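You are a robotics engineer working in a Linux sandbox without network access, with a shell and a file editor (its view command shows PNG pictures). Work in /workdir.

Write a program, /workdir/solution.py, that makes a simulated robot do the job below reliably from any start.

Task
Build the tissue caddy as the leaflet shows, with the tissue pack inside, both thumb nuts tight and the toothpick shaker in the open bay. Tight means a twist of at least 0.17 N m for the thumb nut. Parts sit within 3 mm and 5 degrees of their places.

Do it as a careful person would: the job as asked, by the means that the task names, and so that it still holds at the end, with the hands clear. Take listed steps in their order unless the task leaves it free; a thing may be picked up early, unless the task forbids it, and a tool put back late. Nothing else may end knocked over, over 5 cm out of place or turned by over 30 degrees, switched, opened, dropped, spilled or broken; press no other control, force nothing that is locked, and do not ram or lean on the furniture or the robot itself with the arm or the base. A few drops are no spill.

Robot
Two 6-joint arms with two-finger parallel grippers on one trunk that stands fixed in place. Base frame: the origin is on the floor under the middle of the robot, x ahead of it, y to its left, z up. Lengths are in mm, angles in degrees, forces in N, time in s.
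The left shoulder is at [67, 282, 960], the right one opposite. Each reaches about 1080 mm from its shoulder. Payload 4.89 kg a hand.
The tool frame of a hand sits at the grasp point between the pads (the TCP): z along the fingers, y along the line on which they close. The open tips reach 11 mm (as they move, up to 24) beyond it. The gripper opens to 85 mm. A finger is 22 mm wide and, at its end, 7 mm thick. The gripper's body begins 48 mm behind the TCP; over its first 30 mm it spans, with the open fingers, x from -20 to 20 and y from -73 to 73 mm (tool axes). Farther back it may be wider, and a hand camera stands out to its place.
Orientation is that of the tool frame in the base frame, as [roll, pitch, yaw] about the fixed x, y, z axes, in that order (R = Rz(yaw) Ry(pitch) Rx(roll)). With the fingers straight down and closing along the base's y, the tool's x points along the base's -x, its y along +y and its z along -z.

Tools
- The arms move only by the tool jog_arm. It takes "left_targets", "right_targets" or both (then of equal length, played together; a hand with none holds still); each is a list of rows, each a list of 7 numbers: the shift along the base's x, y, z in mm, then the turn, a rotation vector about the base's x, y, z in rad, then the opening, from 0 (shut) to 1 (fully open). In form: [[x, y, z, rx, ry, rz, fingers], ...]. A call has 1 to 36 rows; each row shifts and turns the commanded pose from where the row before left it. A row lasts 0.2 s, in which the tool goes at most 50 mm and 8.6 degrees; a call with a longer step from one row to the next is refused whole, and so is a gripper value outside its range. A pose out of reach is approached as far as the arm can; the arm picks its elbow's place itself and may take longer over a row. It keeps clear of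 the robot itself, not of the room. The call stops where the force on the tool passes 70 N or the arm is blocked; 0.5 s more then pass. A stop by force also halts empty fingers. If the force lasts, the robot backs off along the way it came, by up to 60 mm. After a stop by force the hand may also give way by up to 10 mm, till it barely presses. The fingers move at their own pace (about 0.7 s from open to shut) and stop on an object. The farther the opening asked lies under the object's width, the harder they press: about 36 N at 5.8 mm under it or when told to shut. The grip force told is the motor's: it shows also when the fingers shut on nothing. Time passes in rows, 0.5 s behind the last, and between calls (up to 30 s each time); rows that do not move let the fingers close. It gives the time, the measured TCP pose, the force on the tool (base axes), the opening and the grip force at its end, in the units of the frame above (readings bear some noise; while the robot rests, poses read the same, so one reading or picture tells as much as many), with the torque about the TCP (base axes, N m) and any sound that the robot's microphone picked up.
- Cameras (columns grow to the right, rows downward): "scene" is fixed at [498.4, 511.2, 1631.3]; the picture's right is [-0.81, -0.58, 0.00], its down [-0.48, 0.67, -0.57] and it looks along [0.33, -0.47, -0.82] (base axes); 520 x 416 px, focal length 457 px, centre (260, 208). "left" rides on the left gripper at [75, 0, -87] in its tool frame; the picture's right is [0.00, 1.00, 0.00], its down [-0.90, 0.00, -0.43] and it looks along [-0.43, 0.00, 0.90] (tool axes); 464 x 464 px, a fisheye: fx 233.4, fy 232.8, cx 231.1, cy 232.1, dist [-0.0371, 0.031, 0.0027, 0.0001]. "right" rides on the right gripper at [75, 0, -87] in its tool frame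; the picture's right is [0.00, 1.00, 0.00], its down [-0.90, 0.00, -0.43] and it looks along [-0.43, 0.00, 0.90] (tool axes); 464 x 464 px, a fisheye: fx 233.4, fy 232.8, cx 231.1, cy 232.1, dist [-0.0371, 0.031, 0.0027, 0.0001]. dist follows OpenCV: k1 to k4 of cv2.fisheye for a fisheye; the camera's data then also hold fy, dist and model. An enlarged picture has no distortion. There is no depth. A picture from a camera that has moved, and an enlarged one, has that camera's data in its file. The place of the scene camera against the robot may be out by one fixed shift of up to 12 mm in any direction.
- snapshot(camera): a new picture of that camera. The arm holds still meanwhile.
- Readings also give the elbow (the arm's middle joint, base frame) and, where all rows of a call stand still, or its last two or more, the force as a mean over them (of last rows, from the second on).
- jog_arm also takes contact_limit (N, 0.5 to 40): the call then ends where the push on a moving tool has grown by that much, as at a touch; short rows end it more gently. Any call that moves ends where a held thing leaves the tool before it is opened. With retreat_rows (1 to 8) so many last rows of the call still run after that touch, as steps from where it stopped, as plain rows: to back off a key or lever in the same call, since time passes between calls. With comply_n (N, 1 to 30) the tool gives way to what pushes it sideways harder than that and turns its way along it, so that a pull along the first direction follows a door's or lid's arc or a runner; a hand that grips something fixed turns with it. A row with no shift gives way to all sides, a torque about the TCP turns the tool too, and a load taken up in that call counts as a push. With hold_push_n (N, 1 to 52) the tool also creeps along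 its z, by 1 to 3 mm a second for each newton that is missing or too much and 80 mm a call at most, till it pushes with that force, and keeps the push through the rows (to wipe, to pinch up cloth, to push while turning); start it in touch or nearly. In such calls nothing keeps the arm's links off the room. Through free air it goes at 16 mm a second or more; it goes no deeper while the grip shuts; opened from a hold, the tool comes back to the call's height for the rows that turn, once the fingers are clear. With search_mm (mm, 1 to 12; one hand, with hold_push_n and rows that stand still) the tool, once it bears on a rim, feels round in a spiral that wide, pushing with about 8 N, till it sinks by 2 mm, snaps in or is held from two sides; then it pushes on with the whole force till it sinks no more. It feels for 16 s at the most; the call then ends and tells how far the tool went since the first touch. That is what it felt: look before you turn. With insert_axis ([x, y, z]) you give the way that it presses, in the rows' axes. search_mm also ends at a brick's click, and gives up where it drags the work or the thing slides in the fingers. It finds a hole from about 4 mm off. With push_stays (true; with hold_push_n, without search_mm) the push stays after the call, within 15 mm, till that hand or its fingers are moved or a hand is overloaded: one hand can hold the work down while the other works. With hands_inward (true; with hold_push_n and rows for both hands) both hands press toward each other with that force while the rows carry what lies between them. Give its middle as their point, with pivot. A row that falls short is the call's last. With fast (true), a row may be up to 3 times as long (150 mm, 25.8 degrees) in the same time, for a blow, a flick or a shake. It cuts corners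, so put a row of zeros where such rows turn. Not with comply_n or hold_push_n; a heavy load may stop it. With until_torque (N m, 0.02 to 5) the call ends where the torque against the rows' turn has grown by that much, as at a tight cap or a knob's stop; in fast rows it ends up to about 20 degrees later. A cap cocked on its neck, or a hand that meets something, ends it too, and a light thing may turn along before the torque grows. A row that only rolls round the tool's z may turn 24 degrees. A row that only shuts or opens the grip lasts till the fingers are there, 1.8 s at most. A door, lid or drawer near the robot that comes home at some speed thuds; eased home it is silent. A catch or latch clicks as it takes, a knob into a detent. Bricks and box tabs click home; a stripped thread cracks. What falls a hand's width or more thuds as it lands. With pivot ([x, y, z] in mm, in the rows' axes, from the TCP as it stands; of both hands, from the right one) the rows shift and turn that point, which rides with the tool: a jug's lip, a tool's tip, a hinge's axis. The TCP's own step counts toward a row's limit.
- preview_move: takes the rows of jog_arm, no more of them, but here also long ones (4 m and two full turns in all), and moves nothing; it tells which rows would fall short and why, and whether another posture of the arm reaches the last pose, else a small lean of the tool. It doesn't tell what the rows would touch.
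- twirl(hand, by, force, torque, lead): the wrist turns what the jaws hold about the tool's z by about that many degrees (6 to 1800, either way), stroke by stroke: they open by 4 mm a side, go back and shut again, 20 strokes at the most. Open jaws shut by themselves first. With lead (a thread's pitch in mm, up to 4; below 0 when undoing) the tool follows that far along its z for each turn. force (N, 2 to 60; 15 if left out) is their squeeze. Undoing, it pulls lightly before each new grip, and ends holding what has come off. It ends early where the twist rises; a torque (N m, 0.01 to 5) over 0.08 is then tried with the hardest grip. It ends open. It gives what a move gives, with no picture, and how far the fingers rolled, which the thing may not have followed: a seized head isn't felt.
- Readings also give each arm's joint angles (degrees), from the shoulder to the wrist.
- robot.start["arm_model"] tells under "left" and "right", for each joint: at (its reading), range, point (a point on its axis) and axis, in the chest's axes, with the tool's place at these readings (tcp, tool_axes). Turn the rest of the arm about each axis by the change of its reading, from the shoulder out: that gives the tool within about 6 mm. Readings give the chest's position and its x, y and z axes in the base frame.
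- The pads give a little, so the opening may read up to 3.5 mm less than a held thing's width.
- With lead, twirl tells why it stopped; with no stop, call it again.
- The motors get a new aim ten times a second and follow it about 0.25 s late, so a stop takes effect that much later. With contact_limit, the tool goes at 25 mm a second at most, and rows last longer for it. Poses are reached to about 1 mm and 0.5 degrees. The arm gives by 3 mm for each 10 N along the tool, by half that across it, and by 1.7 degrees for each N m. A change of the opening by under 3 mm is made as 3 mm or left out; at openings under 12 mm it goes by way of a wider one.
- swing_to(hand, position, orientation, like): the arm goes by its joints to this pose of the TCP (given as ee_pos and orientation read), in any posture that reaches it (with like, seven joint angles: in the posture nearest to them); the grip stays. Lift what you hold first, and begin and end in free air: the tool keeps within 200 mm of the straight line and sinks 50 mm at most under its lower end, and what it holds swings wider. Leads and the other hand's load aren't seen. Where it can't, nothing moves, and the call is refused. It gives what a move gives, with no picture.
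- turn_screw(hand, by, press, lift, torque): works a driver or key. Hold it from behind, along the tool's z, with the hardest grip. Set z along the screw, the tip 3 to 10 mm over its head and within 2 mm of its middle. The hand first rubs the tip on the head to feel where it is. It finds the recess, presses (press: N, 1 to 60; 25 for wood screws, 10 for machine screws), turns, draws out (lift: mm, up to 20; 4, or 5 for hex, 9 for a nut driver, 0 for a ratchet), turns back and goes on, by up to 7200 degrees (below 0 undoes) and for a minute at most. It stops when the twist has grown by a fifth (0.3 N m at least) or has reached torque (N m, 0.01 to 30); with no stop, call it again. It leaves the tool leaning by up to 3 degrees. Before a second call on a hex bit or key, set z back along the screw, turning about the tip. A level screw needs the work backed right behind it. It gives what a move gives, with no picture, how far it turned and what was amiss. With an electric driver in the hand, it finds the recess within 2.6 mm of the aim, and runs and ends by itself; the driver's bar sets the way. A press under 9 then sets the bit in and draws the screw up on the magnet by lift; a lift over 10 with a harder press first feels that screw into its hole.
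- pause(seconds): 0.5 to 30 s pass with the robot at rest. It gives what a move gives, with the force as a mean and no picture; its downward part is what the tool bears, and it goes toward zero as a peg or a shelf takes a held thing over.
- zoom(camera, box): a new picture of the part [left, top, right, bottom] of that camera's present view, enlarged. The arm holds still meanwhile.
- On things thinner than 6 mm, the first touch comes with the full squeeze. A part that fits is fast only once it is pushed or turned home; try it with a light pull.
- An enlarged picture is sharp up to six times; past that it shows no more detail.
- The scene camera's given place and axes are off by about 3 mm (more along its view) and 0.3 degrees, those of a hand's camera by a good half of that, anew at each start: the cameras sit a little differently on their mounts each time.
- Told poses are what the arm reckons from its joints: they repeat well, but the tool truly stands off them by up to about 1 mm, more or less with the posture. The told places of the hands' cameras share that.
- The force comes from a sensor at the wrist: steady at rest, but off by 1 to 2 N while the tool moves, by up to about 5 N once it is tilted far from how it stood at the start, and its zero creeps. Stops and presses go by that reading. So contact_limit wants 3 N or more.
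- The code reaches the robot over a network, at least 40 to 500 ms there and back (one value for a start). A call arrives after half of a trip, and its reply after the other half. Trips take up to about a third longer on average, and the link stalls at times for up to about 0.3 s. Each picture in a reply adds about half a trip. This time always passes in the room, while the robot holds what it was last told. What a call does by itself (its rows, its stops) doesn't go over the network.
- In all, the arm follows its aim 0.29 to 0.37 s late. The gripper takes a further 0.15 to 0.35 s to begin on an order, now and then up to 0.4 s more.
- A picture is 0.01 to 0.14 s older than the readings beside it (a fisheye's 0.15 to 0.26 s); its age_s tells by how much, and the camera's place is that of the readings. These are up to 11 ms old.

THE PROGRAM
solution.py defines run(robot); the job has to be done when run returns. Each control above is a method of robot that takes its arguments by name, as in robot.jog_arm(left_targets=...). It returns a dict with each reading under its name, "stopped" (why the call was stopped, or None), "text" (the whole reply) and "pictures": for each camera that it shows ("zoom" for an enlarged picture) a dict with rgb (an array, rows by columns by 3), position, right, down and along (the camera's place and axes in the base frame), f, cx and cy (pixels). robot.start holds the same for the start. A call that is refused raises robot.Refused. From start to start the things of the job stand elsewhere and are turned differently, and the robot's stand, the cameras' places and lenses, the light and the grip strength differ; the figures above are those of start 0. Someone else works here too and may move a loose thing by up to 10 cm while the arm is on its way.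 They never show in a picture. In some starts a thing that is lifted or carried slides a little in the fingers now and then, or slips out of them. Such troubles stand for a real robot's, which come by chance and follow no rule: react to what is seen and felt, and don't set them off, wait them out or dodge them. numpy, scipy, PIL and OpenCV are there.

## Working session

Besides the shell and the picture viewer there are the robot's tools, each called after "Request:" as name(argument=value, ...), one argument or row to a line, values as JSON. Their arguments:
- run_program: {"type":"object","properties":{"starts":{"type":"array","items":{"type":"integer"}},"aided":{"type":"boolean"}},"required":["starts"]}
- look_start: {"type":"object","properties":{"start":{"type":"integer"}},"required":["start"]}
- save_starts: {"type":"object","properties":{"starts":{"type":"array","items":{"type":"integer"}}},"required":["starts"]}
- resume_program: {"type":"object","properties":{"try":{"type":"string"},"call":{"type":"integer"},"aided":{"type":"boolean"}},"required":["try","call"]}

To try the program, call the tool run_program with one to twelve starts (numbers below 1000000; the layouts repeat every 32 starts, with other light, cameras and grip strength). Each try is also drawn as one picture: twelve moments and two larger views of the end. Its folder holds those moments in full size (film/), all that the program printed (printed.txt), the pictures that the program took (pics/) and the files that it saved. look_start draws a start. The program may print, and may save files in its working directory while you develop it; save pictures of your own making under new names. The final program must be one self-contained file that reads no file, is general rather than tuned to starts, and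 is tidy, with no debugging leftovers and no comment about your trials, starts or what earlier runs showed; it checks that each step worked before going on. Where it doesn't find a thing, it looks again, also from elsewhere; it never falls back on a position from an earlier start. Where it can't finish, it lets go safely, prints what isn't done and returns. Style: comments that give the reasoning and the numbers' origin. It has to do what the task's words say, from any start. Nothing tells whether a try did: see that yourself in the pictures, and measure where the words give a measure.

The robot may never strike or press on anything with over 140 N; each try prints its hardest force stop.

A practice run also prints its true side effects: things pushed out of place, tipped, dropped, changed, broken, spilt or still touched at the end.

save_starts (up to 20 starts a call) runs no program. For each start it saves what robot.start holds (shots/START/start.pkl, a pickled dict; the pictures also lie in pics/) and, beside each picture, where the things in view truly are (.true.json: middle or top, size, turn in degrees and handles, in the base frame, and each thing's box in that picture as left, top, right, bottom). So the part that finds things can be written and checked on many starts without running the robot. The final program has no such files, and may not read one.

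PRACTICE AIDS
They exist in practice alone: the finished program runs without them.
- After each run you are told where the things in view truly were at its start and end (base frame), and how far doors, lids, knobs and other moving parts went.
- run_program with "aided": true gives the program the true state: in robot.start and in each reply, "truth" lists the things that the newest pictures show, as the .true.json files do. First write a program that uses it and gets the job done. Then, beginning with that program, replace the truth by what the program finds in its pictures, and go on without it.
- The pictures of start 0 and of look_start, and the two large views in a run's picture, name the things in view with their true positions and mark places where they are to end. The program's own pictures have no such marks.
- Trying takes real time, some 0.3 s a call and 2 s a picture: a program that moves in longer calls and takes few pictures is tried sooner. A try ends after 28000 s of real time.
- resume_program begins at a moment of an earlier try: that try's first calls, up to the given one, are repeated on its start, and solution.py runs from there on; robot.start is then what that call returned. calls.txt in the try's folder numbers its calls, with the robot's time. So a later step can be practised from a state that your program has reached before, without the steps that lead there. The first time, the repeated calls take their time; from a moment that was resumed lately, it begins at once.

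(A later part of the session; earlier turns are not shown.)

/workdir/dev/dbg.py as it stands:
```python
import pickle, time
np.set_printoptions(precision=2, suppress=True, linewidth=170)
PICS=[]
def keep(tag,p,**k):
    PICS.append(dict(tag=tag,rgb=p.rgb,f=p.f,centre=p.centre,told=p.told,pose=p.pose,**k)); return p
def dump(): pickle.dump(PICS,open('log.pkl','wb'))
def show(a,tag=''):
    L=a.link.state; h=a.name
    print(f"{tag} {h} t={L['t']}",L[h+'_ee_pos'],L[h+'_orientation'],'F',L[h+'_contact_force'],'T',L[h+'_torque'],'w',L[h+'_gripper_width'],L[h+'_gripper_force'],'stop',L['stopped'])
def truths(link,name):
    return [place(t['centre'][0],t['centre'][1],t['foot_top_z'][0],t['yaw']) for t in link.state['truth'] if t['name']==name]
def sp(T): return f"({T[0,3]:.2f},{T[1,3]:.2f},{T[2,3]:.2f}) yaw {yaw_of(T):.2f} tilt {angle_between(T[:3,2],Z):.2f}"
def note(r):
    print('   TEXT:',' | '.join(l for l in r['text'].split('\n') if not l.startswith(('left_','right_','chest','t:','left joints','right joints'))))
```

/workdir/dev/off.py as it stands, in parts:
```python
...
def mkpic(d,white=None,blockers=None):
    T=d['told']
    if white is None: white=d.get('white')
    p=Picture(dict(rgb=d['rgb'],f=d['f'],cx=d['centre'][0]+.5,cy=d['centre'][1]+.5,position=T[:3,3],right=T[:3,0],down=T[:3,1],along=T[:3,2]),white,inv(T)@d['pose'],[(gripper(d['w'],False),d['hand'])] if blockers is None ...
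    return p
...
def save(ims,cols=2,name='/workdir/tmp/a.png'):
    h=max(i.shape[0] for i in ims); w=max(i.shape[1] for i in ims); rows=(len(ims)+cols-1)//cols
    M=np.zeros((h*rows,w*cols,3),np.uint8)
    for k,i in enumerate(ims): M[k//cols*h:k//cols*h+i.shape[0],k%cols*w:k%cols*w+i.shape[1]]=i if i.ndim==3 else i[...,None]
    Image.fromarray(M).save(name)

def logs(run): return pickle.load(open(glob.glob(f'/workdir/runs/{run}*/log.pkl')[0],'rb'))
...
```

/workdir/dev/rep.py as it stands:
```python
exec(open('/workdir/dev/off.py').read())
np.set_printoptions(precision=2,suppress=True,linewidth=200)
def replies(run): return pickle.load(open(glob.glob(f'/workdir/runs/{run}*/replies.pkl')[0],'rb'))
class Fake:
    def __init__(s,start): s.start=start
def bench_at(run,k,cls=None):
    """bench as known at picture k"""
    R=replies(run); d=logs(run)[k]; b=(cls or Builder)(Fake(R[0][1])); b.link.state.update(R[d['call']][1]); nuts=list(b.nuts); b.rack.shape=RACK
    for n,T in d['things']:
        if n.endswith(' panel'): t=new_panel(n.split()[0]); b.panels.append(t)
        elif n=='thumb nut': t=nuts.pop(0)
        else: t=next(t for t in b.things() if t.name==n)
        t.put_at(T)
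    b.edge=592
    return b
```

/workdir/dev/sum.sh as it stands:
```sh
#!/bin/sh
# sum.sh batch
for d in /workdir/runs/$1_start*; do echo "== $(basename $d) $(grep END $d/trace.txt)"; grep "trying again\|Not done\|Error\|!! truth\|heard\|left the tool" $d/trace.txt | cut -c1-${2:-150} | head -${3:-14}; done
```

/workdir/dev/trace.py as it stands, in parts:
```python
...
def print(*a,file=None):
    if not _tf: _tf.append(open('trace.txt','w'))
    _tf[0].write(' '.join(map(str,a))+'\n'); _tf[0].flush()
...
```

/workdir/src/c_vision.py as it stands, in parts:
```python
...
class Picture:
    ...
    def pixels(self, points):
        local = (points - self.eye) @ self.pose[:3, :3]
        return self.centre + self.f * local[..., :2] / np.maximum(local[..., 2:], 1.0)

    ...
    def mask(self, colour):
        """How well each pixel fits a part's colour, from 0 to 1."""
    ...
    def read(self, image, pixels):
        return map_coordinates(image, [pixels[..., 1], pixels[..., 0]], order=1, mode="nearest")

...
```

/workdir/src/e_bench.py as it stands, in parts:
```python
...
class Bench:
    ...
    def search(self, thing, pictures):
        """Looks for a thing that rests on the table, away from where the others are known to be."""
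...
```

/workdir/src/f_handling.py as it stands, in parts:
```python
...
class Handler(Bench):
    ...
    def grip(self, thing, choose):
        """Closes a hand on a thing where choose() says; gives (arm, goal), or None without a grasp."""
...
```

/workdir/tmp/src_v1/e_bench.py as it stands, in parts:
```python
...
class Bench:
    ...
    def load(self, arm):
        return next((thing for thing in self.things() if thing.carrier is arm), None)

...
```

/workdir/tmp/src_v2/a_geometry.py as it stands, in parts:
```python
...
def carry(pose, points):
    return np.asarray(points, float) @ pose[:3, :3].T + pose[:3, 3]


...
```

Request:
run_program(
  starts=[32,33,34,35,36,39,41,43],
  aided=true,
)

```text
start 32: the program ran to its end; ended at 1183 s after 369 calls; force stops 0; side effects: none; picture: runs/022_start32/film.png
truly, at the start (base frame, mm): caddy frame middle [848.0, 42.0, 787.0], turned -98.0 degrees; cross panel middle [905.0, 253.0, 779.0], turned 13.0 degrees; cross panel middle [884.0, 346.0, 779.0], turned 13.0 degrees; cross panel middle [870.0, 409.0, 779.0], turned 13.0 degrees; long panel middle [863.0, 440.0, 779.0], turned 13.0 degrees; long panel middle [891.0, 315.0, 779.0], turned 13.0 degrees; short panel middle [898.0, 284.0, 779.0], turned 13.0 degrees; short panel middle [877.0, 378.0, 779.0], turned 13.0 degrees; tissue pack middle [686.0, -110.0, 765.0], turned -141.0 degrees; slotted lid middle [875.0, -266.0, 756.0], turned -62.0 degrees; toothpick shaker middle [1000.0, 28.0, 783.0], turned 18.0 degrees; thumb nut middle [711.0, 244.0, 747.0], turned -73.0 degrees; thumb nut middle [946.0, -32.0, 747.0], turned -94.0 degrees; lid rest middle [875.0, -266.0, 746.0], turned -62.0 degrees; panel stand middle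 [884.0, 346.0, 753.0], turned -77.0 degrees
truly, at the end (base frame, mm): caddy frame middle [779.0, 64.0, 787.0], turned -81.0 degrees; cross panel middle [797.0, -39.0, 787.0], turned 9.0 degrees; cross panel middle [763.0, 168.0, 787.0], turned 9.0 degrees; cross panel middle [788.0, 19.0, 787.0], turned 9.0 degrees; long panel middle [736.0, 87.0, 787.0], turned -81.0 degrees; long panel middle [814.0, 100.0, 787.0], turned -81.0 degrees; short panel middle [752.0, -17.0, 787.0], turned -81.0 degrees; short panel middle [831.0, -3.0, 787.0], turned -81.0 degrees; tissue pack middle [773.0, 94.0, 781.0], turned -81.0 degrees; slotted lid middle [774.0, 94.0, 822.0], turned 99.0 degrees; toothpick shaker middle [793.0, -10.0, 799.0], turned 136.0 degrees; thumb nut middle [723.0, 161.0, 833.0], turned 12.0 degrees; thumb nut middle [826.0, 26.0, 833.0], turned -13.0 degrees; panel stand middle [885.0, 344.0, 753.0], turned -77.0 degrees; lid rest middle [875.0, -266.0, 746.0], turned -62.0 degrees

start 33: the program ran to its end; ended at 1111 s after 385 calls; force stops 0; side effects: none; picture: runs/022_start33/film.png
truly, at the start (base frame, mm): caddy frame middle [879.0, -28.0, 787.0], turned -86.0 degrees; cross panel middle [871.0, 187.0, 779.0], turned -24.0 degrees; cross panel middle [910.0, 275.0, 779.0], turned -24.0 degrees; cross panel middle [936.0, 333.0, 779.0], turned -24.0 degrees; long panel middle [949.0, 362.0, 779.0], turned -24.0 degrees; long panel middle [897.0, 246.0, 779.0], turned -24.0 degrees; short panel middle [884.0, 216.0, 779.0], turned -24.0 degrees; short panel middle [923.0, 304.0, 779.0], turned -24.0 degrees; tissue pack middle [787.0, -246.0, 765.0], turned -93.0 degrees; slotted lid middle [933.0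, -326.0, 756.0], turned -58.0 degrees; toothpick shaker middle [751.0, -19.0, 783.0], turned 64.0 degrees; thumb nut middle [689.0, 90.0, 747.0], turned -146.0 degrees; thumb nut middle [985.0, 17.0, 747.0], turned 95.0 degrees; panel stand middle [910.0, 275.0, 753.0], turned -114.0 degrees
truly, at the end (base frame, mm): caddy frame middle [768.0, 1.0, 787.0], turned -111.0 degrees; cross panel middle [752.0, -41.0, 787.0], turned -21.0 degrees; cross panel middle [805.0, 99.0, 787.0], turned -20.0 degrees; cross panel middle [731.0, -97.0, 787.0], turned -20.0 degrees; long panel middle [741.0, 43.0, 787.0], turned 69.0 degrees; long panel middle [816.0, 16.0, 787.0], turned 69.0 degrees; short panel middle [704.0, -56.0, 787.0], turned -111.0 degrees; short panel middle [779.0, -83.0, 787.0], turned -111.0 degrees; tissue pack middle [778.0, 30.0, 781.0], turned -110.0 degrees; slotted lid middle [778.0, 30.0, 822.0], turned 69.0 degrees; toothpick shaker middle [742.0, -68.0, 799.0], turned 127.0 degrees; thumb nut middle [768.0, 114.0, 833.0], turned -19.0 degrees; thumb nut middle [790.0, -55.0, 833.0], turned -127.0 degrees

start 34: the program ran to its end; ended at 1348 s after 412 calls; force stops 0; side effects: none; picture: runs/022_start34/film.png
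truly, at the start (base frame, mm): caddy frame middle [840.0, -125.0, 787.0], turned 2.0 degrees; cross panel middle [866.0, 124.0, 779.0], turned 5.0 degrees; cross panel middle [857.0, 219.0, 779.0], turned 5.0 degrees; cross panel middle [851.0, 283.0, 779.0], turned 5.0 degrees; long panel middle [848.0, 315.0, 779.0], turned 5.0 degrees; long panel middle [860.0, 187.0, 779.0], turned 5.0 degrees; short panel middle [863.0, 156.0, 779.0], turned 5.0 degrees; short panel middle [854.0, 251.0, 779.0], turned 5.0 degrees; tissue pack middle [717.0, -331.0, 765.0], turned 147.0 degrees; slotted lid middle [850.0, -369.0, 756.0], turned -90.0 degrees; toothpick shaker middle [669.0, 266.0, 783.0], turned 66.0 degrees; thumb nut middle [685.0, -93.0, 747.0], turned 150.0 degrees; thumb nut middle [679.0, -149.0, 747.0], turned -26.0 degrees; lid rest middle [850.0, -369.0, 746.0], turned -90.0 degrees
truly, at the end (base frame, mm): caddy frame middle [747.0, 13.0, 787.0], turned -10.0 degrees; cross panel middle [791.0, 6.0, 787.0], turned -100.0 degrees; cross panel middle [643.0, 30.0, 787.0], turned -100.0 degrees; cross panel middle [851.0, -4.0, 787.0], turned -100.0 degrees; long panel middle [710.0, -21.0, 787.0], turned -10.0 degrees; long panel middle [724.0, 57.0, 787.0], turned -10.0 degrees; short panel middle [814.0, -39.0, 787.0], turned -10.0 degrees; short panel middle [827.0, 40.0, 787.0], turned -10.0 degrees; tissue pack middle [716.0, 16.0, 781.0], turned 170.0 degrees; slotted lid middle [717.0, 18.0, 822.0], turned -10.0 degrees; toothpick shaker middle [669.0, 266.0, 783.0], turned 66.0 degrees; thumb nut middle [743.0, 139.0, 747.0], turned -77.0 degrees; thumb nut middle [636.0, -9.0, 833.0], turned 23.0 degrees; panel stand middle [857.0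, 219.0, 753.0], turned -85.0 degrees; lid rest middle [850.0, -369.0, 746.0], turned -90.0 degrees; leaflet middle [1106.0, 19.0, 873.0], turned -94.0 degrees

start 35: the program ran to its end; ended at 969 s after 346 calls; force stops 0; side effects: none; picture: runs/022_start35/film.png
truly, at the start (base frame, mm): caddy frame middle [861.0, -48.0, 787.0], turned -90.0 degrees; cross panel middle [889.0, 132.0, 779.0], turned -16.0 degrees; cross panel middle [914.0, 225.0, 779.0], turned -16.0 degrees; cross panel middle [932.0, 286.0, 779.0], turned -16.0 degrees; long panel middle [940.0, 317.0, 779.0], turned -16.0 degrees; long panel middle [906.0, 194.0, 779.0], turned -16.0 degrees; short panel middle [897.0, 163.0, 779.0], turned -16.0 degrees; short panel middle [923.0, 256.0, 779.0], turned -16.0 degrees; tissue pack middle [734.0, -257.0, 765.0], turned -127.0 degrees; slotted lid middle [895.0, -273.0, 756.0], turned -88.0 degrees; toothpick shaker middle [698.0, 126.0, 783.0], turned 93.0 degrees; thumb nut middle [742.0, -52.0, 747.0], turned 128.0 degrees; thumb nut middle [750.0, -156.0, 747.0], turned 8.0 degrees; black tray middle [215.0, 830.0, 755.0], turned 0.0 degrees
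truly, at the end (base frame, mm): caddy frame middle [744.0, 54.0, 787.0], turned -19.0 degrees; cross panel middle [844.0, 20.0, 787.0], turned 71.0 degrees; cross panel middle [645.0, 89.0, 787.0], turned 71.0 degrees; long panel middle [703.0, 26.0, 787.0], turned -20.0 degrees; long panel middle [730.0, 101.0, 787.0], turned -19.0 degrees; short panel middle [801.0, -8.0, 787.0], turned -19.0 degrees; short panel middle [827.0, 67.0, 787.0], turned -19.0 degrees; tissue pack middle [714.0, 62.0, 781.0], turned 161.0 degrees; slotted lid middle [716.0, 64.0, 822.0], turned -19.0 degrees; toothpick shaker middle [815.0, 29.0, 799.0], turned 81.0 degrees; thumb nut middle [800.0, 77.0, 833.0], turned -179.0 degrees; thumb nut middle [632.0, 51.0, 833.0], turned 31.0 degrees; lid rest middle [895.0, -273.0, 746.0], turned -88.0 degrees

start 36: the program ran to its end; ended at 1175 s after 426 calls; force stops 0; side effects: none; picture: runs/022_start36/film.png
truly, at the start (base frame, mm): caddy frame middle [910.0, -130.0, 787.0], turned -125.0 degrees; cross panel middle [852.0, 71.0, 779.0], turned -4.0 degrees; cross panel middle [859.0, 167.0, 779.0], turned -4.0 degrees; cross panel middle [864.0, 231.0, 779.0], turned -4.0 degrees; long panel middle [866.0, 263.0, 779.0], turned -4.0 degrees; long panel middle [856.0, 135.0, 779.0], turned -4.0 degrees; short panel middle [854.0, 103.0, 779.0], turned -4.0 degrees; short panel middle [861.0, 199.0, 779.0], turned -4.0 degrees; tissue pack middle [758.0, -360.0, 765.0], turned -21.0 degrees; slotted lid middle [960.0, -388.0, 756.0], turned -61.0 degrees; toothpick shaker middle [706.0, -65.0, 783.0], turned 128.0 degrees; thumb nut middle [704.0, -194.0, 747.0], turned -124.0 degrees; thumb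 nut middle [1000.0, 29.0, 747.0], turned -177.0 degrees
truly, at the end (base frame, mm): caddy frame middle [725.0, -18.0, 787.0], turned -84.0 degrees; cross panel middle [715.0, 87.0, 787.0], turned 6.0 degrees; cross panel middle [731.0, -62.0, 787.0], turned 6.0 degrees; cross panel middle [736.0, -122.0, 787.0], turned 6.0 degrees; long panel middle [762.0, 16.0, 787.0], turned -84.0 degrees; long panel middle [683.0, 8.0, 787.0], turned -84.0 degrees; short panel middle [693.0, -96.0, 787.0], turned -84.0 degrees; short panel middle [773.0, -87.0, 787.0], turned -84.0 degrees; tissue pack middle [723.0, 12.0, 781.0], turned 95.0 degrees; slotted lid middle [723.0, 12.0, 822.0], turned 96.0 degrees; toothpick shaker middle [734.0, -93.0, 799.0], turned 48.0 degrees; thumb nut middle [674.0, 82.0, 833.0], turned -37.0 degrees; thumb nut middle [770.0, -58.0, 833.0], turned -83.0 degrees; panel stand middle [859.0, 165.0, 753.0], turned -94.0 degrees

start 39: the program ran to its end; ended at 1378 s after 434 calls; force stops 0; side effects: none; picture: runs/022_start39/film.png
truly, at the start (base frame, mm): caddy frame middle [895.0, -79.0, 787.0], turned 104.0 degrees; cross panel middle [768.0, 145.0, 779.0], turned 0.0 degrees; cross panel middle [767.0, 241.0, 779.0], turned 0.0 degrees; cross panel middle [767.0, 305.0, 779.0], turned 0.0 degrees; long panel middle [767.0, 337.0, 779.0], turned 0.0 degrees; long panel middle [768.0, 209.0, 779.0], turned 0.0 degrees; short panel middle [768.0, 177.0, 779.0], turned 0.0 degrees; short panel middle [767.0, 273.0, 779.0], turned 0.0 degrees; tissue pack middle [762.0, -304.0, 765.0], turned 74.0 degrees; slotted lid middle [913.0, -355.0, 756.0], turned -107.0 degrees; toothpick shaker middle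 [723.0, -81.0, 783.0], turned 10.0 degrees; thumb nut middle [872.0, 132.0, 747.0], turned 151.0 degrees; thumb nut middle [667.0, -47.0, 747.0], turned -78.0 degrees; panel stand middle [767.0, 241.0, 753.0], turned -90.0 degrees; lid rest middle [913.0, -355.0, 746.0], turned -107.0 degrees
truly, at the end (base frame, mm): caddy frame middle [765.0, -44.0, 787.0], turned 78.0 degrees; cross panel middle [775.0, 0.0, 787.0], turned -12.0 degrees; cross panel middle [743.0, -146.0, 787.0], turned -12.0 degrees; cross panel middle [787.0, 59.0, 787.0], turned -12.0 degrees; long panel middle [798.0, -81.0, 787.0], turned -102.0 degrees; long panel middle [719.0, -65.0, 787.0], turned -102.0 degrees; short panel middle [819.0, 21.0, 787.0], turned -102.0 degrees; short panel middle [741.0, 38.0, 787.0], turned -102.0 degrees; tissue pack middle [758.0, -72.0, 781.0], turned 79.0 degrees; slotted lid middle [759.0, -73.0, 822.0], turned -102.0 degrees; toothpick shaker middle [780.0, 30.0, 799.0], turned 54.0 degrees; thumb nut middle [735.0, 9.0, 833.0], turned -100.0 degrees; thumb nut middle [782.0, -155.0, 833.0], turned -68.0 degrees; panel stand middle [767.0, 241.0, 753.0], turned -90.0 degrees

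start 41: the program ran to its end; ended at 918 s after 329 calls; force stops 0; side effects: none; picture: runs/022_start41/film.png
truly, at the start (base frame, mm): caddy frame middle [874.0, -11.0, 787.0], turned 107.0 degrees; cross panel middle [908.0, 174.0, 779.0], turned 30.0 degrees; cross panel middle [860.0, 257.0, 779.0], turned 30.0 degrees; cross panel middle [828.0, 312.0, 779.0], turned 30.0 degrees; long panel middle [812.0, 340.0, 779.0], turned 30.0 degrees; long panel middle [876.0, 229.0, 779.0], turned 30.0 degrees; short panel middle [892.0, 202.0, 779.0], turned 30.0 degrees; short panel middle [844.0, 285.0, 779.0], turned 30.0 degrees; tissue pack middle [780.0, -272.0, 765.0], turned -38.0 degrees; slotted lid middle [929.0, -296.0, 756.0], turned -85.0 degrees; toothpick shaker middle [649.0, 101.0, 783.0], turned -107.0 degrees; thumb nut middle [619.0, 32.0, 747.0], turned 92.0 degrees; thumb nut middle [720.0, 84.0, 747.0], turned -68.0 degrees; panel stand middle [860.0, 257.0, 753.0], turned -60.0 degrees
truly, at the end (base frame, mm): caddy frame middle [777.0, -23.0, 787.0], turned 57.0 degrees; cross panel middle [802.0, 14.0, 787.0], turned -33.0 degrees; cross panel middle [721.0, -112.0, 787.0], turned -33.0 degrees; cross panel middle [834.0, 65.0, 787.0], turned -33.0 degrees; long panel middle [727.0, -27.0, 787.0], turned 57.0 degrees; long panel middle [795.0, -70.0, 787.0], turned 57.0 degrees; short panel middle [784.0, 62.0, 787.0], turned 57.0 degrees; short panel middle [851.0, 18.0, 787.0], turned 57.0 degrees; tissue pack middle [762.0, -50.0, 781.0], turned 58.0 degrees; slotted lid middle [761.0, -48.0, 822.0], turned 57.0 degrees; toothpick shaker middle [818.0, 40.0, 799.0], turned -79.0 degrees; thumb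 nut middle [767.0, 36.0, 833.0], turned 65.0 degrees; thumb nut middle [754.0, -133.0, 833.0], turned 37.0 degrees; panel stand middle [860.0, 257.0, 753.0], turned -60.0 degrees

start 43: the program ran to its end; ended at 1038 s after 432 calls; force stops 0; side effects: none; picture: runs/022_start43/film.png
truly, at the start (base frame, mm): caddy frame middle [860.0, -37.0, 787.0], turned -104.0 degrees; cross panel middle [824.0, 185.0, 779.0], turned 4.0 degrees; cross panel middle [817.0, 280.0, 779.0], turned 4.0 degrees; cross panel middle [812.0, 344.0, 779.0], turned 4.0 degrees; long panel middle [810.0, 376.0, 779.0], turned 4.0 degrees; long panel middle [819.0, 248.0, 779.0], turned 4.0 degrees; short panel middle [822.0, 216.0, 779.0], turned 4.0 degrees; short panel middle [815.0, 312.0, 779.0], turned 4.0 degrees; tissue pack middle [690.0, -245.0, 765.0], turned -137.0 degrees; slotted lid middle [847.0, -313.0, 756.0], turned -105.0 degrees; toothpick shaker middle [967.0, 142.0, 783.0], turned 45.0 degrees; thumb nut middle [671.0, 30.0, 747.0], turned -31.0 degrees; thumb nut middle [1006.0, -211.0, 747.0], turned 177.0 degrees; panel stand middle [817.0, 280.0, 753.0], turned -86.0 degrees; lid rest middle [847.0, -313.0, 746.0], turned -105.0 degrees
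truly, at the end (base frame, mm): caddy frame middle [774.0, -16.0, 787.0], turned -113.0 degrees; cross panel middle [757.0, -58.0, 787.0], turned -23.0 degrees; cross panel middle [814.0, 81.0, 787.0], turned -23.0 degrees; cross panel middle [734.0, -113.0, 787.0], turned -23.0 degrees; long panel middle [748.0, 27.0, 787.0], turned 67.0 degrees; long panel middle [822.0, -4.0, 787.0], turned 67.0 degrees; short panel middle [708.0, -69.0, 787.0], turned -113.0 degrees; short panel middle [782.0, -100.0, 787.0], turned -113.0 degrees; tissue pack middle [784.0, 11.0, 781.0], turned -112.0 degrees; slotted lid middle [785.0, 12.0, 822.0], turned -113.0 degrees; toothpick shaker middle [967.0, 142.0, 783.0], turned 45.0 degrees; thumb nut middle [777.0, 96.0, 833.0], turned 87.0 degrees; thumb nut middle [850.0, -163.0, 747.0], turned -47.0 degrees; panel stand middle [817.0, 279.0, 753.0], turned -86.0 degrees; lid rest middle [847.0, -313.0, 746.0], turned -105.0 degrees
```

```bash
cd /workdir; dev/sum.sh 022 150 16
```

```text
== 022_start32 END [369 1183s] 95 pictures, cpu 30
== 022_start33 END [385 1111s] 97 pictures, cpu 34
      !! truth lid [711.  53. 854.] yaw 70.0 tilt 0 off [-0.98 -0.01 -7.04] -0
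== 022_start34 END [412 1347s] 106 pictures, cpu 36
      !! truth long panel [715.  57. 788.] yaw -6.0 tilt 1 off [ 0.78  0.82 -8.69] 0
      !! truth frame [747.  13. 787.] yaw -10.0 tilt 0 off [ 5.68 -0.51  0.  ] -4
      !! truth cross panel [643.  30. 787.] yaw -100.0 tilt 0 off [6.02 4.81 0.25] -4
      !! truth cross panel [851.  -4. 787.] yaw -100.0 tilt 0 off [ 5.33 -5.82  0.25] -4
      !! truth long panel [724.  57. 787.] yaw -10.0 tilt 0 off [8.04 0.4  0.25] -4
      !! truth short panel [827.  40. 787.] yaw -10.0 tilt 0 off [ 6.69 -4.91  0.25] -4
trying again: the stud can't be made out
    [299 1029s] jog_arm >> heard: thud | stopped in row 19 (right hand): the held thing left the tool; the commanded pose is now the measured one
trying again: the right arm was stopped: stopped in row 19 (right hand): the held thing left the tool; the commanded pose is now the measured one
      !! truth thumb nut [ 720. -311.  747.] yaw 139.0 tilt 0 off [   9.55   43.37 -206.9 ] 0
    [317 1075s] jog_arm >> heard: thud | stopped in row 14 (right hand): the held thing left the tool; the commanded pose is now the measured one
trying again: the right arm was stopped: stopped in row 14 (right hand): the held thing left the tool; the commanded pose is now the measured one
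      !! truth thumb nut [ 728. -155.  747.] yaw 43.0 tilt 180 off [ -19.29   31.72 -128.5 ] 0
      !! truth thumb nut [ 728. -155.  748.] yaw 43.0 tilt 180 off [0.01 0.77 0.5 ] 0
      !! truth thumb nut [796.  46. 862.] yaw -164.0 tilt 179 off [-1.54  1.1   0.3 ] 0
trying again: the thread doesn't take the thumb nut
== 022_start35 END [346 968s] 87 pictures, cpu 30
      !! truth tissue pack [712.  61. 877.] yaw 161.0 tilt 0 off [-0.58 -0.16 -5.7 ] 0
== 022_start36 END [426 1175s] 111 pictures, cpu 38
      !! truth lid [ 960. -388.  756.] yaw -61.0 tilt 0 off [ 6.13 -3.21  0.  ] 0
trying again: the cross panel doesn't go home
      !! truth cross panel [726. -61. 877.] yaw 5.0 tilt 2 off [ -1.61   0.36 -11.37] -0
    [244 515s] jog_arm >> stopped in row 3 (left hand): the held thing left the tool; the commanded pose is now the measured one
trying again: the left arm was stopped: stopped in row 3 (left hand): the held thing left the tool; the commanded pose is now the measured one
      !! truth short panel [861. 198. 779.] yaw -4.0 tilt 0 off [  0.52   0.81 -80.71] 1
trying again: the short panel doesn't go home
      !! truth short panel [748. 420. 942.] yaw 0.0 tilt 1 off [-0.7   0.99 -7.97] 1
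      !! truth short panel [771. -87. 876.] yaw -84.0 tilt 0 off [  0.98   0.49 -12.06] 0
    [366 908s] jog_arm >> heard: thud | stopped in row 14 (left hand): the held thing left the tool; the commanded pose is now the measured one
trying again: the left arm was stopped: stopped in row 14 (left hand): the held thing left the tool; the commanded pose is now the measured one
      !! truth thumb nut [869. -50. 747.] yaw 153.0 tilt 0 off [  14.47   10.53 -127.87] 0
== 022_start39 END [434 1378s] 97 pictures, cpu 34
      !! truth long panel [722. -61. 880.] yaw -101.0 tilt 1 off [-0.5   0.03 -7.25] -1
    [248 477s] jog_arm >> stopped in row 5 (left hand): the held thing left the tool; the commanded pose is now the measured one
trying again: the left arm was stopped: stopped in row 5 (left hand): the held thing left the tool; the commanded pose is now the measured one
      !! truth short panel [768. 273. 779.] yaw 0.0 tilt 0 off [   0.48    0.07 -120.36] -1
      !! truth lid [694. -56. 856.] yaw -101.0 tilt 1 off [-0.4   0.86 -5.08] -0
trying again: the lid doesn't go home
      !! truth lid [694. -56. 863.] yaw -100.0 tilt 5 off [0.31 1.66 2.65] 0
== 022_start41 END [329 918s] 83 pictures, cpu 31
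      !! truth shaker [649. 101. 783.] yaw -107.0 tilt 0 off [-3.75  4.76  0.  ] 0
== 022_start43 END [432 1038s] 109 pictures, cpu 37
      !! truth lid [719.  38. 855.] yaw -112.0 tilt 0 off [ 1.1   0.11 -5.51] 0
    [307 740s] jog_arm >> heard: thud | stopped in row 8 (right hand): the held thing left the tool; the commanded pose is now the measured one
trying again: the right arm was stopped: stopped in row 8 (right hand): the held thing left the tool; the commanded pose is now the measured one
      !! truth thumb nut [ 903. -170.  747.] yaw -41.0 tilt 180 off [ -56.83   25.82 -128.81] 0
      !! truth thumb nut [ 903. -170.  748.] yaw -41.0 tilt 180 off [2.3  0.73 0.5 ] 0
      !! truth thumb nut [792. -73. 862.] yaw 107.0 tilt 180 off [-3.07  0.22 -0.1 ] 0
trying again: the thread doesn't take the thumb nut
      !! truth thumb nut [ 706. -420.  962.] yaw -49.0 tilt 180 off [2.58 0.72 0.3 ] 0
      !! truth thumb nut [792. -73. 861.] yaw 99.0 tilt 180 off [-2.5   0.54  0.2 ] 0
trying again: the thread doesn't take the thumb nut
      !! truth thumb nut [ 707. -420.  963.] yaw -56.0 tilt 180 off [ 2.58  0.49 -0.2 ] 0
      !! truth thumb nut [ 713. -419.  747.] yaw -56.0 tilt 180 off [ 2.5  1.  -0.5] 0
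      !! truth thumb nut [ 656. -466.  747.] yaw -51.0 tilt 180 off [-55.24 -46.47  -0.5 ] 0
trying again: the thumb nut isn't where it was
      !! truth thumb nut [ 656. -467.  748.] yaw -51.0 tilt 180 off [ 2.02 -0.92  0.5 ] 0
      !! truth thumb nut [791. -70. 862.] yaw 121.0 tilt 180 off [-3.18  0.23  0.6 ] 0
```

```bash
cd /workdir && cat > dev/slips.py <<'E'
import glob,pickle,sys,numpy as np,re
for d in sorted(sum((glob.glob(f'/workdir/runs/{b}_start*') for b in sys.argv[1:]),[])):
    R=pickle.load(open(d+'/replies.pkl','rb')); st=dict(R[0][1]); grip={}
    for k,(n,r) in enumerate(R[1:],1):
        old=dict(st); st.update(r)
        for h in('left','right'):
            if st[h+'_gripper_force']>8 and old[h+'_gripper_force']<8: grip[h]=(st['t'],np.array(st[h+'_ee_pos']),st[h+'_gripper_width'],st[h+'_gripper_force'])
            if r.get('stopped') and 'left the tool' in r['stopped'] and h+' hand' in r['stopped']:
                t,p,w,f=grip[h]; q=np.array(st[h+'_ee_pos'])
                print(d[-11:],k,h,f"w {w} F {f} | call began {old['t']-t:.1f}s after grip, ended {st['t']-t:.1f}s, row {re.search(r'row (\d+)',r['stopped'])[1]}; moved",(q-p).round(),'from',(np.array(old[h+'_ee_pos'])-p).round(),'w now',st[h+'_gripper_width'],'thud' if 'thud' in r['text'] else '')
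E
python3 dev/slips.py 020 021 022; grep -n -B12 -A3 "stud can't" runs/022_start34/trace.txt | cut -c1-200; grep -n -B3 -A12 "truth long panel \[715" runs/022_start34/trace.txt | cut -c1-200
```

```text
020_start33 155 left w 4.8 F 19.2 | call began 0.0s after grip, ended 1.6s, row 4; moved [ 1.  0. 24.] from [0. 0. 0.] w now 0.0 
020_start36 83 left w 4.9 F 27.4 | call began 24.3s after grip, ended 26.0s, row 6; moved [-120. -230.  107.] from [-120. -231.   11.] w now 0.0 
020_start39 89 left w 4.8 F 19.5 | call began 1.5s after grip, ended 2.9s, row 5; moved [ -0.  -0. 108.] from [-0. -0. 24.] w now 0.0 
021_start33 347 left w 23.1 F 22.2 | call began 1.9s after grip, ended 8.3s, row 27; moved [ 1. -4. 41.] from [ 0.  0. 24.] w now 24.0 
021_start33 349 left w 23.1 F 22.2 | call began 10.1s after grip, ended 12.7s, row 10; moved [-131.  129.  117.] from [ 2. -4. 76.] w now 0.0 thud
021_start33 398 left w 23.5 F 22.3 | call began 8.3s after grip, ended 11.3s, row 12; moved [-47. 147. 125.] from [ 1. -0. 78.] w now 0.0 thud
022_start34 299 right w 22.5 F 27.1 | call began 11.8s after grip, ended 16.8s, row 19; moved [  24. -261.  206.] from [105. 141. 163.] w now 0.0 thud
022_start34 317 right w 22.5 F 26.9 | call began 2.6s after grip, ended 6.2s, row 14; moved [ 27. 125. 128.] from [-0.  0. 24.] w now 0.0 thud
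022_start36 244 left w 4.9 F 27.5 | call began 2.0s after grip, ended 3.4s, row 3; moved [-0.  0. 81.] from [-1.  0. 25.] w now 0.0 
022_start36 366 left w 22.8 F 29.9 | call began 2.0s after grip, ended 5.3s, row 14; moved [-140.  -87.  127.] from [ 0. -0. 23.] w now 0.0 thud
022_start39 248 left w 4.8 F 19.1 | call began 2.0s after grip, ended 3.4s, row 5; moved [  0.  -0. 120.] from [ 0.  0. 24.] w now 0.0 
022_start43 307 right w 22.4 F 23.2 | call began 1.7s after grip, ended 3.8s, row 8; moved [-45.  14. 128.] from [ 0.  0. 24.] w now 0.0 thud
022_start43 398 right w 22.4 F 23.7 | call began 40.6s after grip, ended 44.3s, row 16; moved [117. 303. 151.] from [ 51.  46. 213.] w now 0.0 thud
204-  [287 997s] opening 33.0 right [636.6, -9.2, 851.5] [179.9, -0.3, 169.1] F [-0.1, 0.0, -0.1] T [-0.03, 0.0, 0.01] w 34.5 0.1
205-[288 999s] fit_nut thumb nut 
206-   grasp thumb nut  33.0   right [681.61 -91.68 766.7 ] (48.481647063441905, array([ 0., -0.,  0.])) goal (790.50,48.25,826.00) yaw -6.39 tilt 0.00
207-      !! truth frame [747.  13. 787.] yaw -10.0 tilt 0 off [ 5.68 -0.51  0.  ] -4
208-      !! truth cross panel [643.  30. 787.] yaw -100.0 tilt 0 off [6.02 4.81 0.25] -4
209-      !! truth cross panel [851.  -4. 787.] yaw -100.0 tilt 0 off [ 5.33 -5.82  0.25] -4
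210-      !! truth long panel [724.  57. 787.] yaw -10.0 tilt 0 off [8.04 0.4  0.25] -4
211-      !! truth short panel [827.  40. 787.] yaw -10.0 tilt 0 off [ 6.69 -4.91  0.25] -4
212-      best brass36 p[75] 1.00 n28 d [ 4.25 -1.31  0.25  0.   -0.   -8.85]
213-  [293 1012s] opening 0.0 right [686.3, -93.1, 766.4] [180.0, 0.0, -131.5] F [-0.1, -0.3, 0.3] T [-0.03, -0.01, 0.02] w 22.5 27.1
214-      best brass32 p[76] 0.63 n19 d [ 0.66  0.03  0.   -0.   -0.    0.21]
215-      best brass12 p[77] 0.39 n11 d [10.79 -4.78 -0.    0.   -0.   -0.  ]
216:trying again: the stud can't be made out
217-[297 1021s] recover 
218-[298 1024s] find_again frame
219-    [299 1029s] jog_arm >> heard: thud | stopped in row 19 (right hand): the held thing left the tool; the commanded pose is now the measured one
121-   in hand [ 0.92 -0.11 63.56 -0.    0.46  0.06] frame (738.98,13.17,740.00) yaw -6.50 tilt 0.00
122-   [176 420s] settled [-0.24 -0.04  0.66 -0.1  -0.04 -0.04]
123-  [177 427s] lower left 77.0 -> 76.4 left [714.5, 56.2, 829.5] [179.9, 0.7, 173.6] F [-0.9, 0.5, 2.3] T [-0.04, -0.16, 0.0] w 4.8 24.2
124:      !! truth long panel [715.  57. 788.] yaw -6.0 tilt 1 off [ 0.78  0.82 -8.69] 0
125-      best walnut273 p[52] 0.99 n77 d [ 0.02  0.25 -0.   -0.   -0.   -0.08]
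126-  [179 429s] opening 14.0 left [714.5, 55.9, 829.6] [180.0, 0.6, 173.6] F [-0.3, 0.1, 3.0] T [-0.12, 0.01, 0.0] w 14.1 0.0
127-[180 431s] press_home left long panel
128-  [181 433s] opening 0.0 left [714.0, 56.1, 858.4] [179.9, 0.7, 173.6] F [-0.1, 0.3, 0.1] T [-0.09, -0.03, -0.01] w 0.0 21.8
129-    [182 436s] jog_arm >> stopped in row 8 (left hand): TOUCH
130-  [182 436s] lower left 23.6 -> 17.2 left [714.3, 56.0, 841.2] [179.9, 0.7, 173.6] F [-0.2, 0.0, 1.8] T [-0.03, 0.0, 0.0] w 0.0 16.7
131-  [184 439s] opening 19.0 left [714.3, 55.8, 861.3] [179.9, 0.7, 173.6] F [-0.1, 0.1, -0.1] T [-0.04, -0.04, -0.03] w 18.9 0.1
132-      best pine152 p[53] 0.99 n107 d [ 0.02  0.15  0.   -0.   -0.   -0.01]
133-   MISFIT long panel [ 0.    0.15 -0.01]
134-[186 441s] fit short panel 
135-   grasp short panel  14.0   left [861.16 155.79 808.7 ] (5.3829340538443216, array([ 0., -0.,  0.])) goal (808.97,-35.06,756.00) yaw -6.50 tilt 0.00
136-      best pine78 p[54] 0.77 n71 d [ 0.59 -0.52  0.35  0.06  0.01 -0.04]
```

```bash
cd /workdir && awk '/\[317 /{f=1} f' runs/022_start34/trace.txt | head -16 | cut -c1-180; python3 - <<'E'
exec(open('/workdir/dev/off.py').read())
L=logs('022_start34')
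ks=[k for k,d in enumerate(L) if d['call']>317][:7]; print(ks)
def cr(d,r=58):
    p=mkpic(d); t=[t for t in d['truth'] if t['name']=='thumb nut' and t['centre'][2]<760][0]
    x,y=p.pixels(np.array(t['centre'],float)).astype(int); r=int(20*p.f/np.linalg.norm(p.eye-t['centre']))
    return cv2.resize(cv2.getRectSubPix(d['rgb'],(2*r,2*r),(float(x),float(y))),(232,232),interpolation=cv2.INTER_CUBIC)
ims=[cr(L[k]) for k in ks[2:6]]
L=logs('022_start43'); ks=[k for k,d in enumerate(L) if d['call']>307][:7]
ims+=[cr(L[k]) for k in ks[2:6]]
L=logs('022_start36'); ks=[k for k,d in enumerate(L) if d['call']>366][:7]
ims+=[cr(L[k]) for k in ks[2:6]]
save(ims,4)
E
```

```text
    [317 1075s] jog_arm >> heard: thud | stopped in row 14 (right hand): the held thing left the tool; the commanded pose is now the measured one
trying again: the right arm was stopped: stopped in row 14 (right hand): the held thing left the tool; the commanded pose is now the measured one
[317 1075s] recover 
[318 1077s] find_again frame
      !! truth thumb nut [ 728. -155.  747.] yaw 43.0 tilt 180 off [ -19.29   31.72 -128.5 ] 0
      best walnut273 p[84, 85] 0.90 n397 d [-0.25 -0.41  0.28  0.    0.   -0.01]
      best walnut273 p[84, 85] 0.06 n28 d [26.07 27.95  0.01 -0.   -0.   -0.34]
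   found (745.76,12.67,740.00) yaw -9.70 tilt 0.00
[323 1089s] find_again thumb nut
      best brass36 p[86, 87] 0.00 n0 d [-0. -0. -0. -0. -0. -0.]
      best brass36 p[86, 87] 0.00 n0 d [0. 0. 0. 0. 0. 0.]
      best brass36 p[86, 87] 0.00 n0 d [-0.  0.  0.  0.  0.  0.]
      best brass36 p[86, 87] 0.00 n0 d [-0. -0. -0. -0. -0. -0.]
      best brass36 p[86, 87] 0.00 n0 d [0. 0. 0. 0. 0. 0.]
      best brass36 p[86, 87] 0.00 n0 d [-0.  0.  0.  0.  0.  0.]
      locate brass36 p[86, 87] ['729,-155,739,11 s0.69 0.98', '729,-155,739,13 s0.58 0.98']
[84, 85, 86, 87, 88, 89, 90]
```

View /workdir/tmp/a.png

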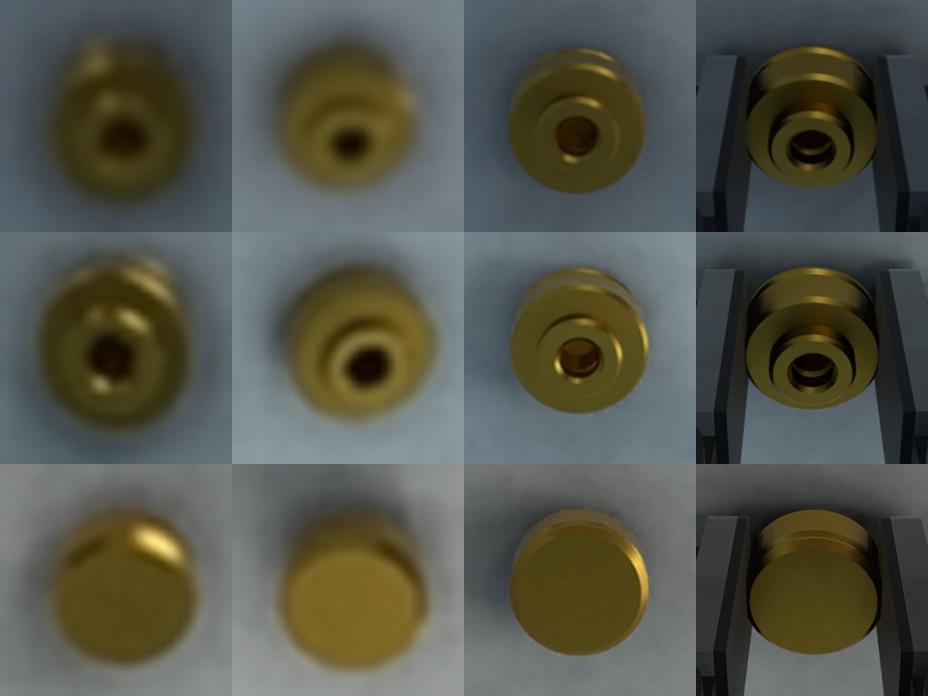

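```bash
cd /workdir && grep -h "lower .* 17.0" runs/022_*/trace.txt | awk '{printf "%s(z%s) ", $7, $11}'; echo; grep -h "PULL" runs/022_*/trace.txt | awk '{printf "%s ", $14}'; echo; grep -h "MISFIT" runs/022_*/trace.txt | python3 -c "
import sys,re,numpy as np,collections
D=collections.defaultdict(list)
for l in sys.stdin:
    n,v=re.match(r'\s*MISFIT (.*) \[(.*)\]',l).groups(); D[n].append(np.abs(list(map(float,v.split()))))
for n,v in D.items(): print(n,len(v),np.max(v,0))"; echo blocked:; grep -h "lower .* \(94\|77\|32\).0" runs/022_*/trace.txt | awk '{ if ($7<$5-20) printf "%s->%s ", $5,$7; else n++} END{print n}'; grep -h -A4 press_home runs/022_*/trace.txt | grep lower | awk '{printf "%.1f ", $5-7-$7}'; echo; grep -n -B9 -A22 "lid doesn't go home" runs/022_start39/trace.txt | cut -c1-170; grep -n -B8 -A12 "twirl >>.*stopped" runs/022_start34/trace.txt | head -30| cut -c1-170
```

```text
11.6(z861.3]) 14.1(z857.9]) 14.3(z858.4]) 15.4(z857.1]) 12.9(z861.0]) 10.4(z861.7]) 11.1(z861.4]) 7.9(z864.9]) 11.5(z861.9]) 17.0(z841.7]) 12.4(z861.1]) 13.9(z858.7]) 12.3(z860.6]) 13.8(z859.0]) 11.9(z861.1]) 13.8(z859.3]) 13.5(z858.7]) 10.4(z861.8]) 14.4(z858.5]) 10.9(z860.4]) 11.0(z860.6]) 11.4(z862.3]) 11.2(z862.2]) 
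-4.8] -5.4] -4.0] -5.2] -4.4] -0.5] -0.4] -0.4] -0.6] -4.2] -5.4] -4.7] -5.6] -4.1] -4.6] -5.4] -5.6] -4.1] -1.0] -1.4] -0.5] -0.9] 
cross panel 24 [0.02 0.73 0.46]
tissue pack 8 [2.93 1.43 1.16]
long panel 16 [0.   0.35 0.19]
short panel 16 [0.02 0.69 1.11]
lid 8 [2.52 0.93 0.23]
shaker 6 [1.67 1.14 0.  ]
blocked:
94.0->25.6 94.0->25.9 94.0->25.2 94.0->25.1 94.0->19.5 94.0->26.0 94.0->25.4 94.0->26.1 94.0->25.8 32.0->9.2 94.0->33.5 94.0->28.9 81
-0.4 -0.4 -0.3 -0.3 -0.4 -0.6 0.1 0.0 -0.3 -0.2 -0.4 -0.1 -0.8 -0.5 -0.4 -0.4 
219-      fit walnut273 p[77, 76] 0.85 n84 d [-1.51 -1.21  0.16  0.01 -0.    0.87] [-3.5  -1.18  4.7   0.01 -0.01 -0.  ]
220-      fit walnut194 p[77, 76] 0.80 n333 d [ 0.35  0.14 -5.99 -0.41  0.6  -0.08] 
221-   in hand [-0.62 31.87 20.35 -0.41  0.7  -0.02] frame (766.49,-41.20,740.00) yaw 80.08 tilt 0.00
222-   [311 602s] settled [-0.05 -0.14  0.31 -0.11 -0.2  -0.05]
223-    [312 603s] jog_arm >> stopped in row 6 (right hand): TOUCH
224-  [312 603s] lower right 32.0 -> 9.2 right [793.2, -77.1, 854.0] [-179.7, 0.9, -100.0] F [0.3, 0.3, -0.4] T [-0.04, -0.12, -0.06] w 36.0 22.0
225-   [320 616s] settled [ 0.35  0.21  0.41  0.09 -0.19  0.15]
226-    [321 618s] jog_arm >> stopped in row 9 (right hand): TOUCH
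227-  [321 618s] lower right 32.0 -> 17.9 right [791.7, -77.1, 845.3] [-179.8, 1.2, -100.1] F [0.2, 0.5, 1.8] T [-0.04, -0.03, 0.0] w 36.0 21.9
228:trying again: the lid doesn't go home
229-[321 618s] recover 
230-[322 621s] find_again frame
231-      best walnut273 p[78, 79] 0.77 n232 d [ 2.    1.3  -0.11  0.   -0.01 -0.71]
232-      best walnut273 p[78, 79] 0.00 n1 d [ 0.91  9.84 -0.   -0.    0.   15.71]
233-   found (768.49,-39.89,740.00) yaw 79.36 tilt 0.00
234-[327 633s] fit lid 
235-      !! truth lid [694. -56. 863.] yaw -100.0 tilt 5 off [0.31 1.66 2.65] 0
236-      best walnut194 p[81, 80] 0.73 n293 d [-0.05 -0.03 -1.71 -1.45 -4.99  0.09]
237-      fit walnut273 p[81, 80] 0.82 n84 d [-1.13 -0.77 -0.14  0.01 -0.01 -0.02] [-1.4  -0.41 -0.37 -0.02 -0.02 -0.  ]
238-      fit walnut194 p[81, 80] 0.86 n349 d [ 0.07  0.12 -1.43 -1.32 -4.8   0.12] 
239-   in hand [-1.14 32.11 17.95 -1.74 -4.09  0.07] frame (767.36,-40.67,740.00) yaw 79.34 tilt 0.00
240-   [335 652s] settled [-0.09 -0.26  0.09  0.07 -0.29 -0.05]
241-    [336 655s] jog_arm >> stopped in row 11 (right hand): TOUCH
242-  [336 655s] lower right 32.0 -> 24.7 right [793.4, -76.0, 837.2] [-178.4, -4.0, -100.6] F [-0.8, 0.4, 2.8] T [-0.01, -0.07, 0.05] w 36.0 22.0
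243-  [337 657s] opening 46.0 right [793.4, -76.1, 837.2] [-178.4, -4.0, -100.6] F [-0.4, 0.4, 1.6] T [-0.02, -0.02, 0.03] w 46.4 0.1
244-      best walnut194 p[82] 0.89 n212 d [ 0.58 -1.01  0.01  0.   -0.    0.06]
245-   MISFIT lid [-0.89 -0.75  0.06]
246-[340 660s] fit_nut thumb nut 
247-   grasp thumb nut  33.0   right [667.54 -44.36 766.7 ] (-3.441788640860856, array([-0., -0.,  0.])) goal (787.24,-151.26,826.00) yaw -10.66 tilt 0.00
248-      best brass36 p[83] 0.96 n27 d [-1.12 -3.38  0.28  0.   -0.   -2.07]
249-  [345 670s] opening 0.0 right [666.5, -47.5, 766.6] [-179.8, -0.2, 176.6] F [-0.2, 0.2, 1.5] T [0.02, -0.03, 0.02] w 22.4 22.1
250-      best brass32 p[84] 1.00 n25 d [ 0.11 -1.02  0.    0.    0.   -0.02]
195-    [274 714s] twirl >> fingers rolled: 1050.0 | strokes: 7
196-  [275 715s] opening 33.0 right [633.0, -15.3, 854.2] [-179.5, 0.7, 55.0] F [-0.5, -0.8, -0.1] T [0.08, -0.07, 0.01] w 34.5 0.0
197-    [277 779s] twirl >> fingers rolled: 900.0 | strokes: 6
198-  [278 781s] opening 33.0 right [632.9, -14.5, 853.1] [-179.9, 0.4, 54.6] F [-0.5, -0.2, 0.3] T [-0.01, -0.08, 0.05] w 34.5 0.0
199-    [280 849s] twirl >> fingers rolled: 597.0 | strokes: 6
200-  [281 851s] opening 33.0 right [632.1, -12.7, 851.1] [179.9, 0.6, 168.7] F [-0.6, -0.4, 0.6] T [0.02, -0.08, 0.02] w 33.9 0.1
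201-    [283 923s] twirl >> fingers rolled: 661.0 | strokes: 8
202-  [284 925s] opening 33.0 right [631.1, -14.8, 853.2] [-179.8, -0.3, 41.0] F [-0.3, 0.2, -0.1] T [-0.09, -0.04, 0.03] w 32.4 0.0
203:    [286 996s] twirl >> fingers rolled: 460.0 | strokes: 8 | stopped: the twist at the wrist rose to the torque asked for
204-  [287 997s] opening 33.0 right [636.6, -9.2, 851.5] [179.9, -0.3, 169.1] F [-0.1, 0.0, -0.1] T [-0.03, 0.0, 0.01] w 34.5 0.1
205-[288 999s] fit_nut thumb nut 
206-   grasp thumb nut  33.0   right [681.61 -91.68 766.7 ] (48.481647063441905, array([ 0., -0.,  0.])) goal (790.50,48.25,826.00) yaw -6.39 tilt 0.00
207-      !! truth frame [747.  13. 787.] yaw -10.0 tilt 0 off [ 5.68 -0.51  0.  ] -4
208-      !! truth cross panel [643.  30. 787.] yaw -100.0 tilt 0 off [6.02 4.81 0.25] -4
209-      !! truth cross panel [851.  -4. 787.] yaw -100.0 tilt 0 off [ 5.33 -5.82  0.25] -4
210-      !! truth long panel [724.  57. 787.] yaw -10.0 tilt 0 off [8.04 0.4  0.25] -4
211-      !! truth short panel [827.  40. 787.] yaw -10.0 tilt 0 off [ 6.69 -4.91  0.25] -4
212-      best brass36 p[75] 1.00 n28 d [ 4.25 -1.31  0.25  0.   -0.   -8.85]
213-  [293 1012s] opening 0.0 right [686.3, -93.1, 766.4] [180.0, 0.0, -131.5] F [-0.1, -0.3, 0.3] T [-0.03, -0.01, 0.02] w 22.5 27.1
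214-      best brass32 p[76] 0.63 n19 d [ 0.66  0.03  0.   -0.   -0.    0.21]
215-      best brass12 p[77] 0.39 n11 d [10.79 -4.78 -0.    0.   -0.   -0.  ]
```

```bash
cd /workdir && python3 - <<'E'
exec(open('/workdir/dev/rep.py').read())
b=bench_at('022_start34',20); a=b.arms[0]; print('hand',a.hand,'wrist',a.wrist,'span',a.span,'offset',a.offset)
ims=[];ms=[]
import random
for s in (32,33,34,35,36,39,41,43):
    L=logs(f'022_start{s}')
    ks=[k for k,d in enumerate(L) if d.get('fits') and d['fits'][0][0]=='brass36' and d['fits'][0][1][2,3]<750]
    d=L[ks[-1 if s in (34,43) else 0]]; p=mkpic(d); c=carry(d['fits'][0][1],(0,0,7.5)); x,y=p.pixels(c); r=int(20*p.f/np.linalg.norm(p.eye-c))
    cr=lambda im:cv2.resize(cv2.getRectSubPix(im,(2*r,2*r),(float(x),float(y))),(140,140),interpolation=cv2.INTER_CUBIC)
    ims.append(cr(d['rgb'])); ms.append(cr((p.mask('brass')*255).astype(np.uint8)))
    red,green,blue=np.moveaxis(p.logs,-1,0); ms.append(cr((np.clip(np.hypot(red-green,green-blue),0,1)*255).astype(np.uint8)))
    ms.append(cr(np.clip((np.degrees(np.arctan2(green-blue,red-green))-40)*3,0,255).astype(np.uint8)))
save(ims+ms[::3]+ms[1::3]+ms[2::3],8)
E
```

```text
hand 241.99672000000004 wrist 100.02264766794517 span 816.9323219140151 offset -134.01384
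```

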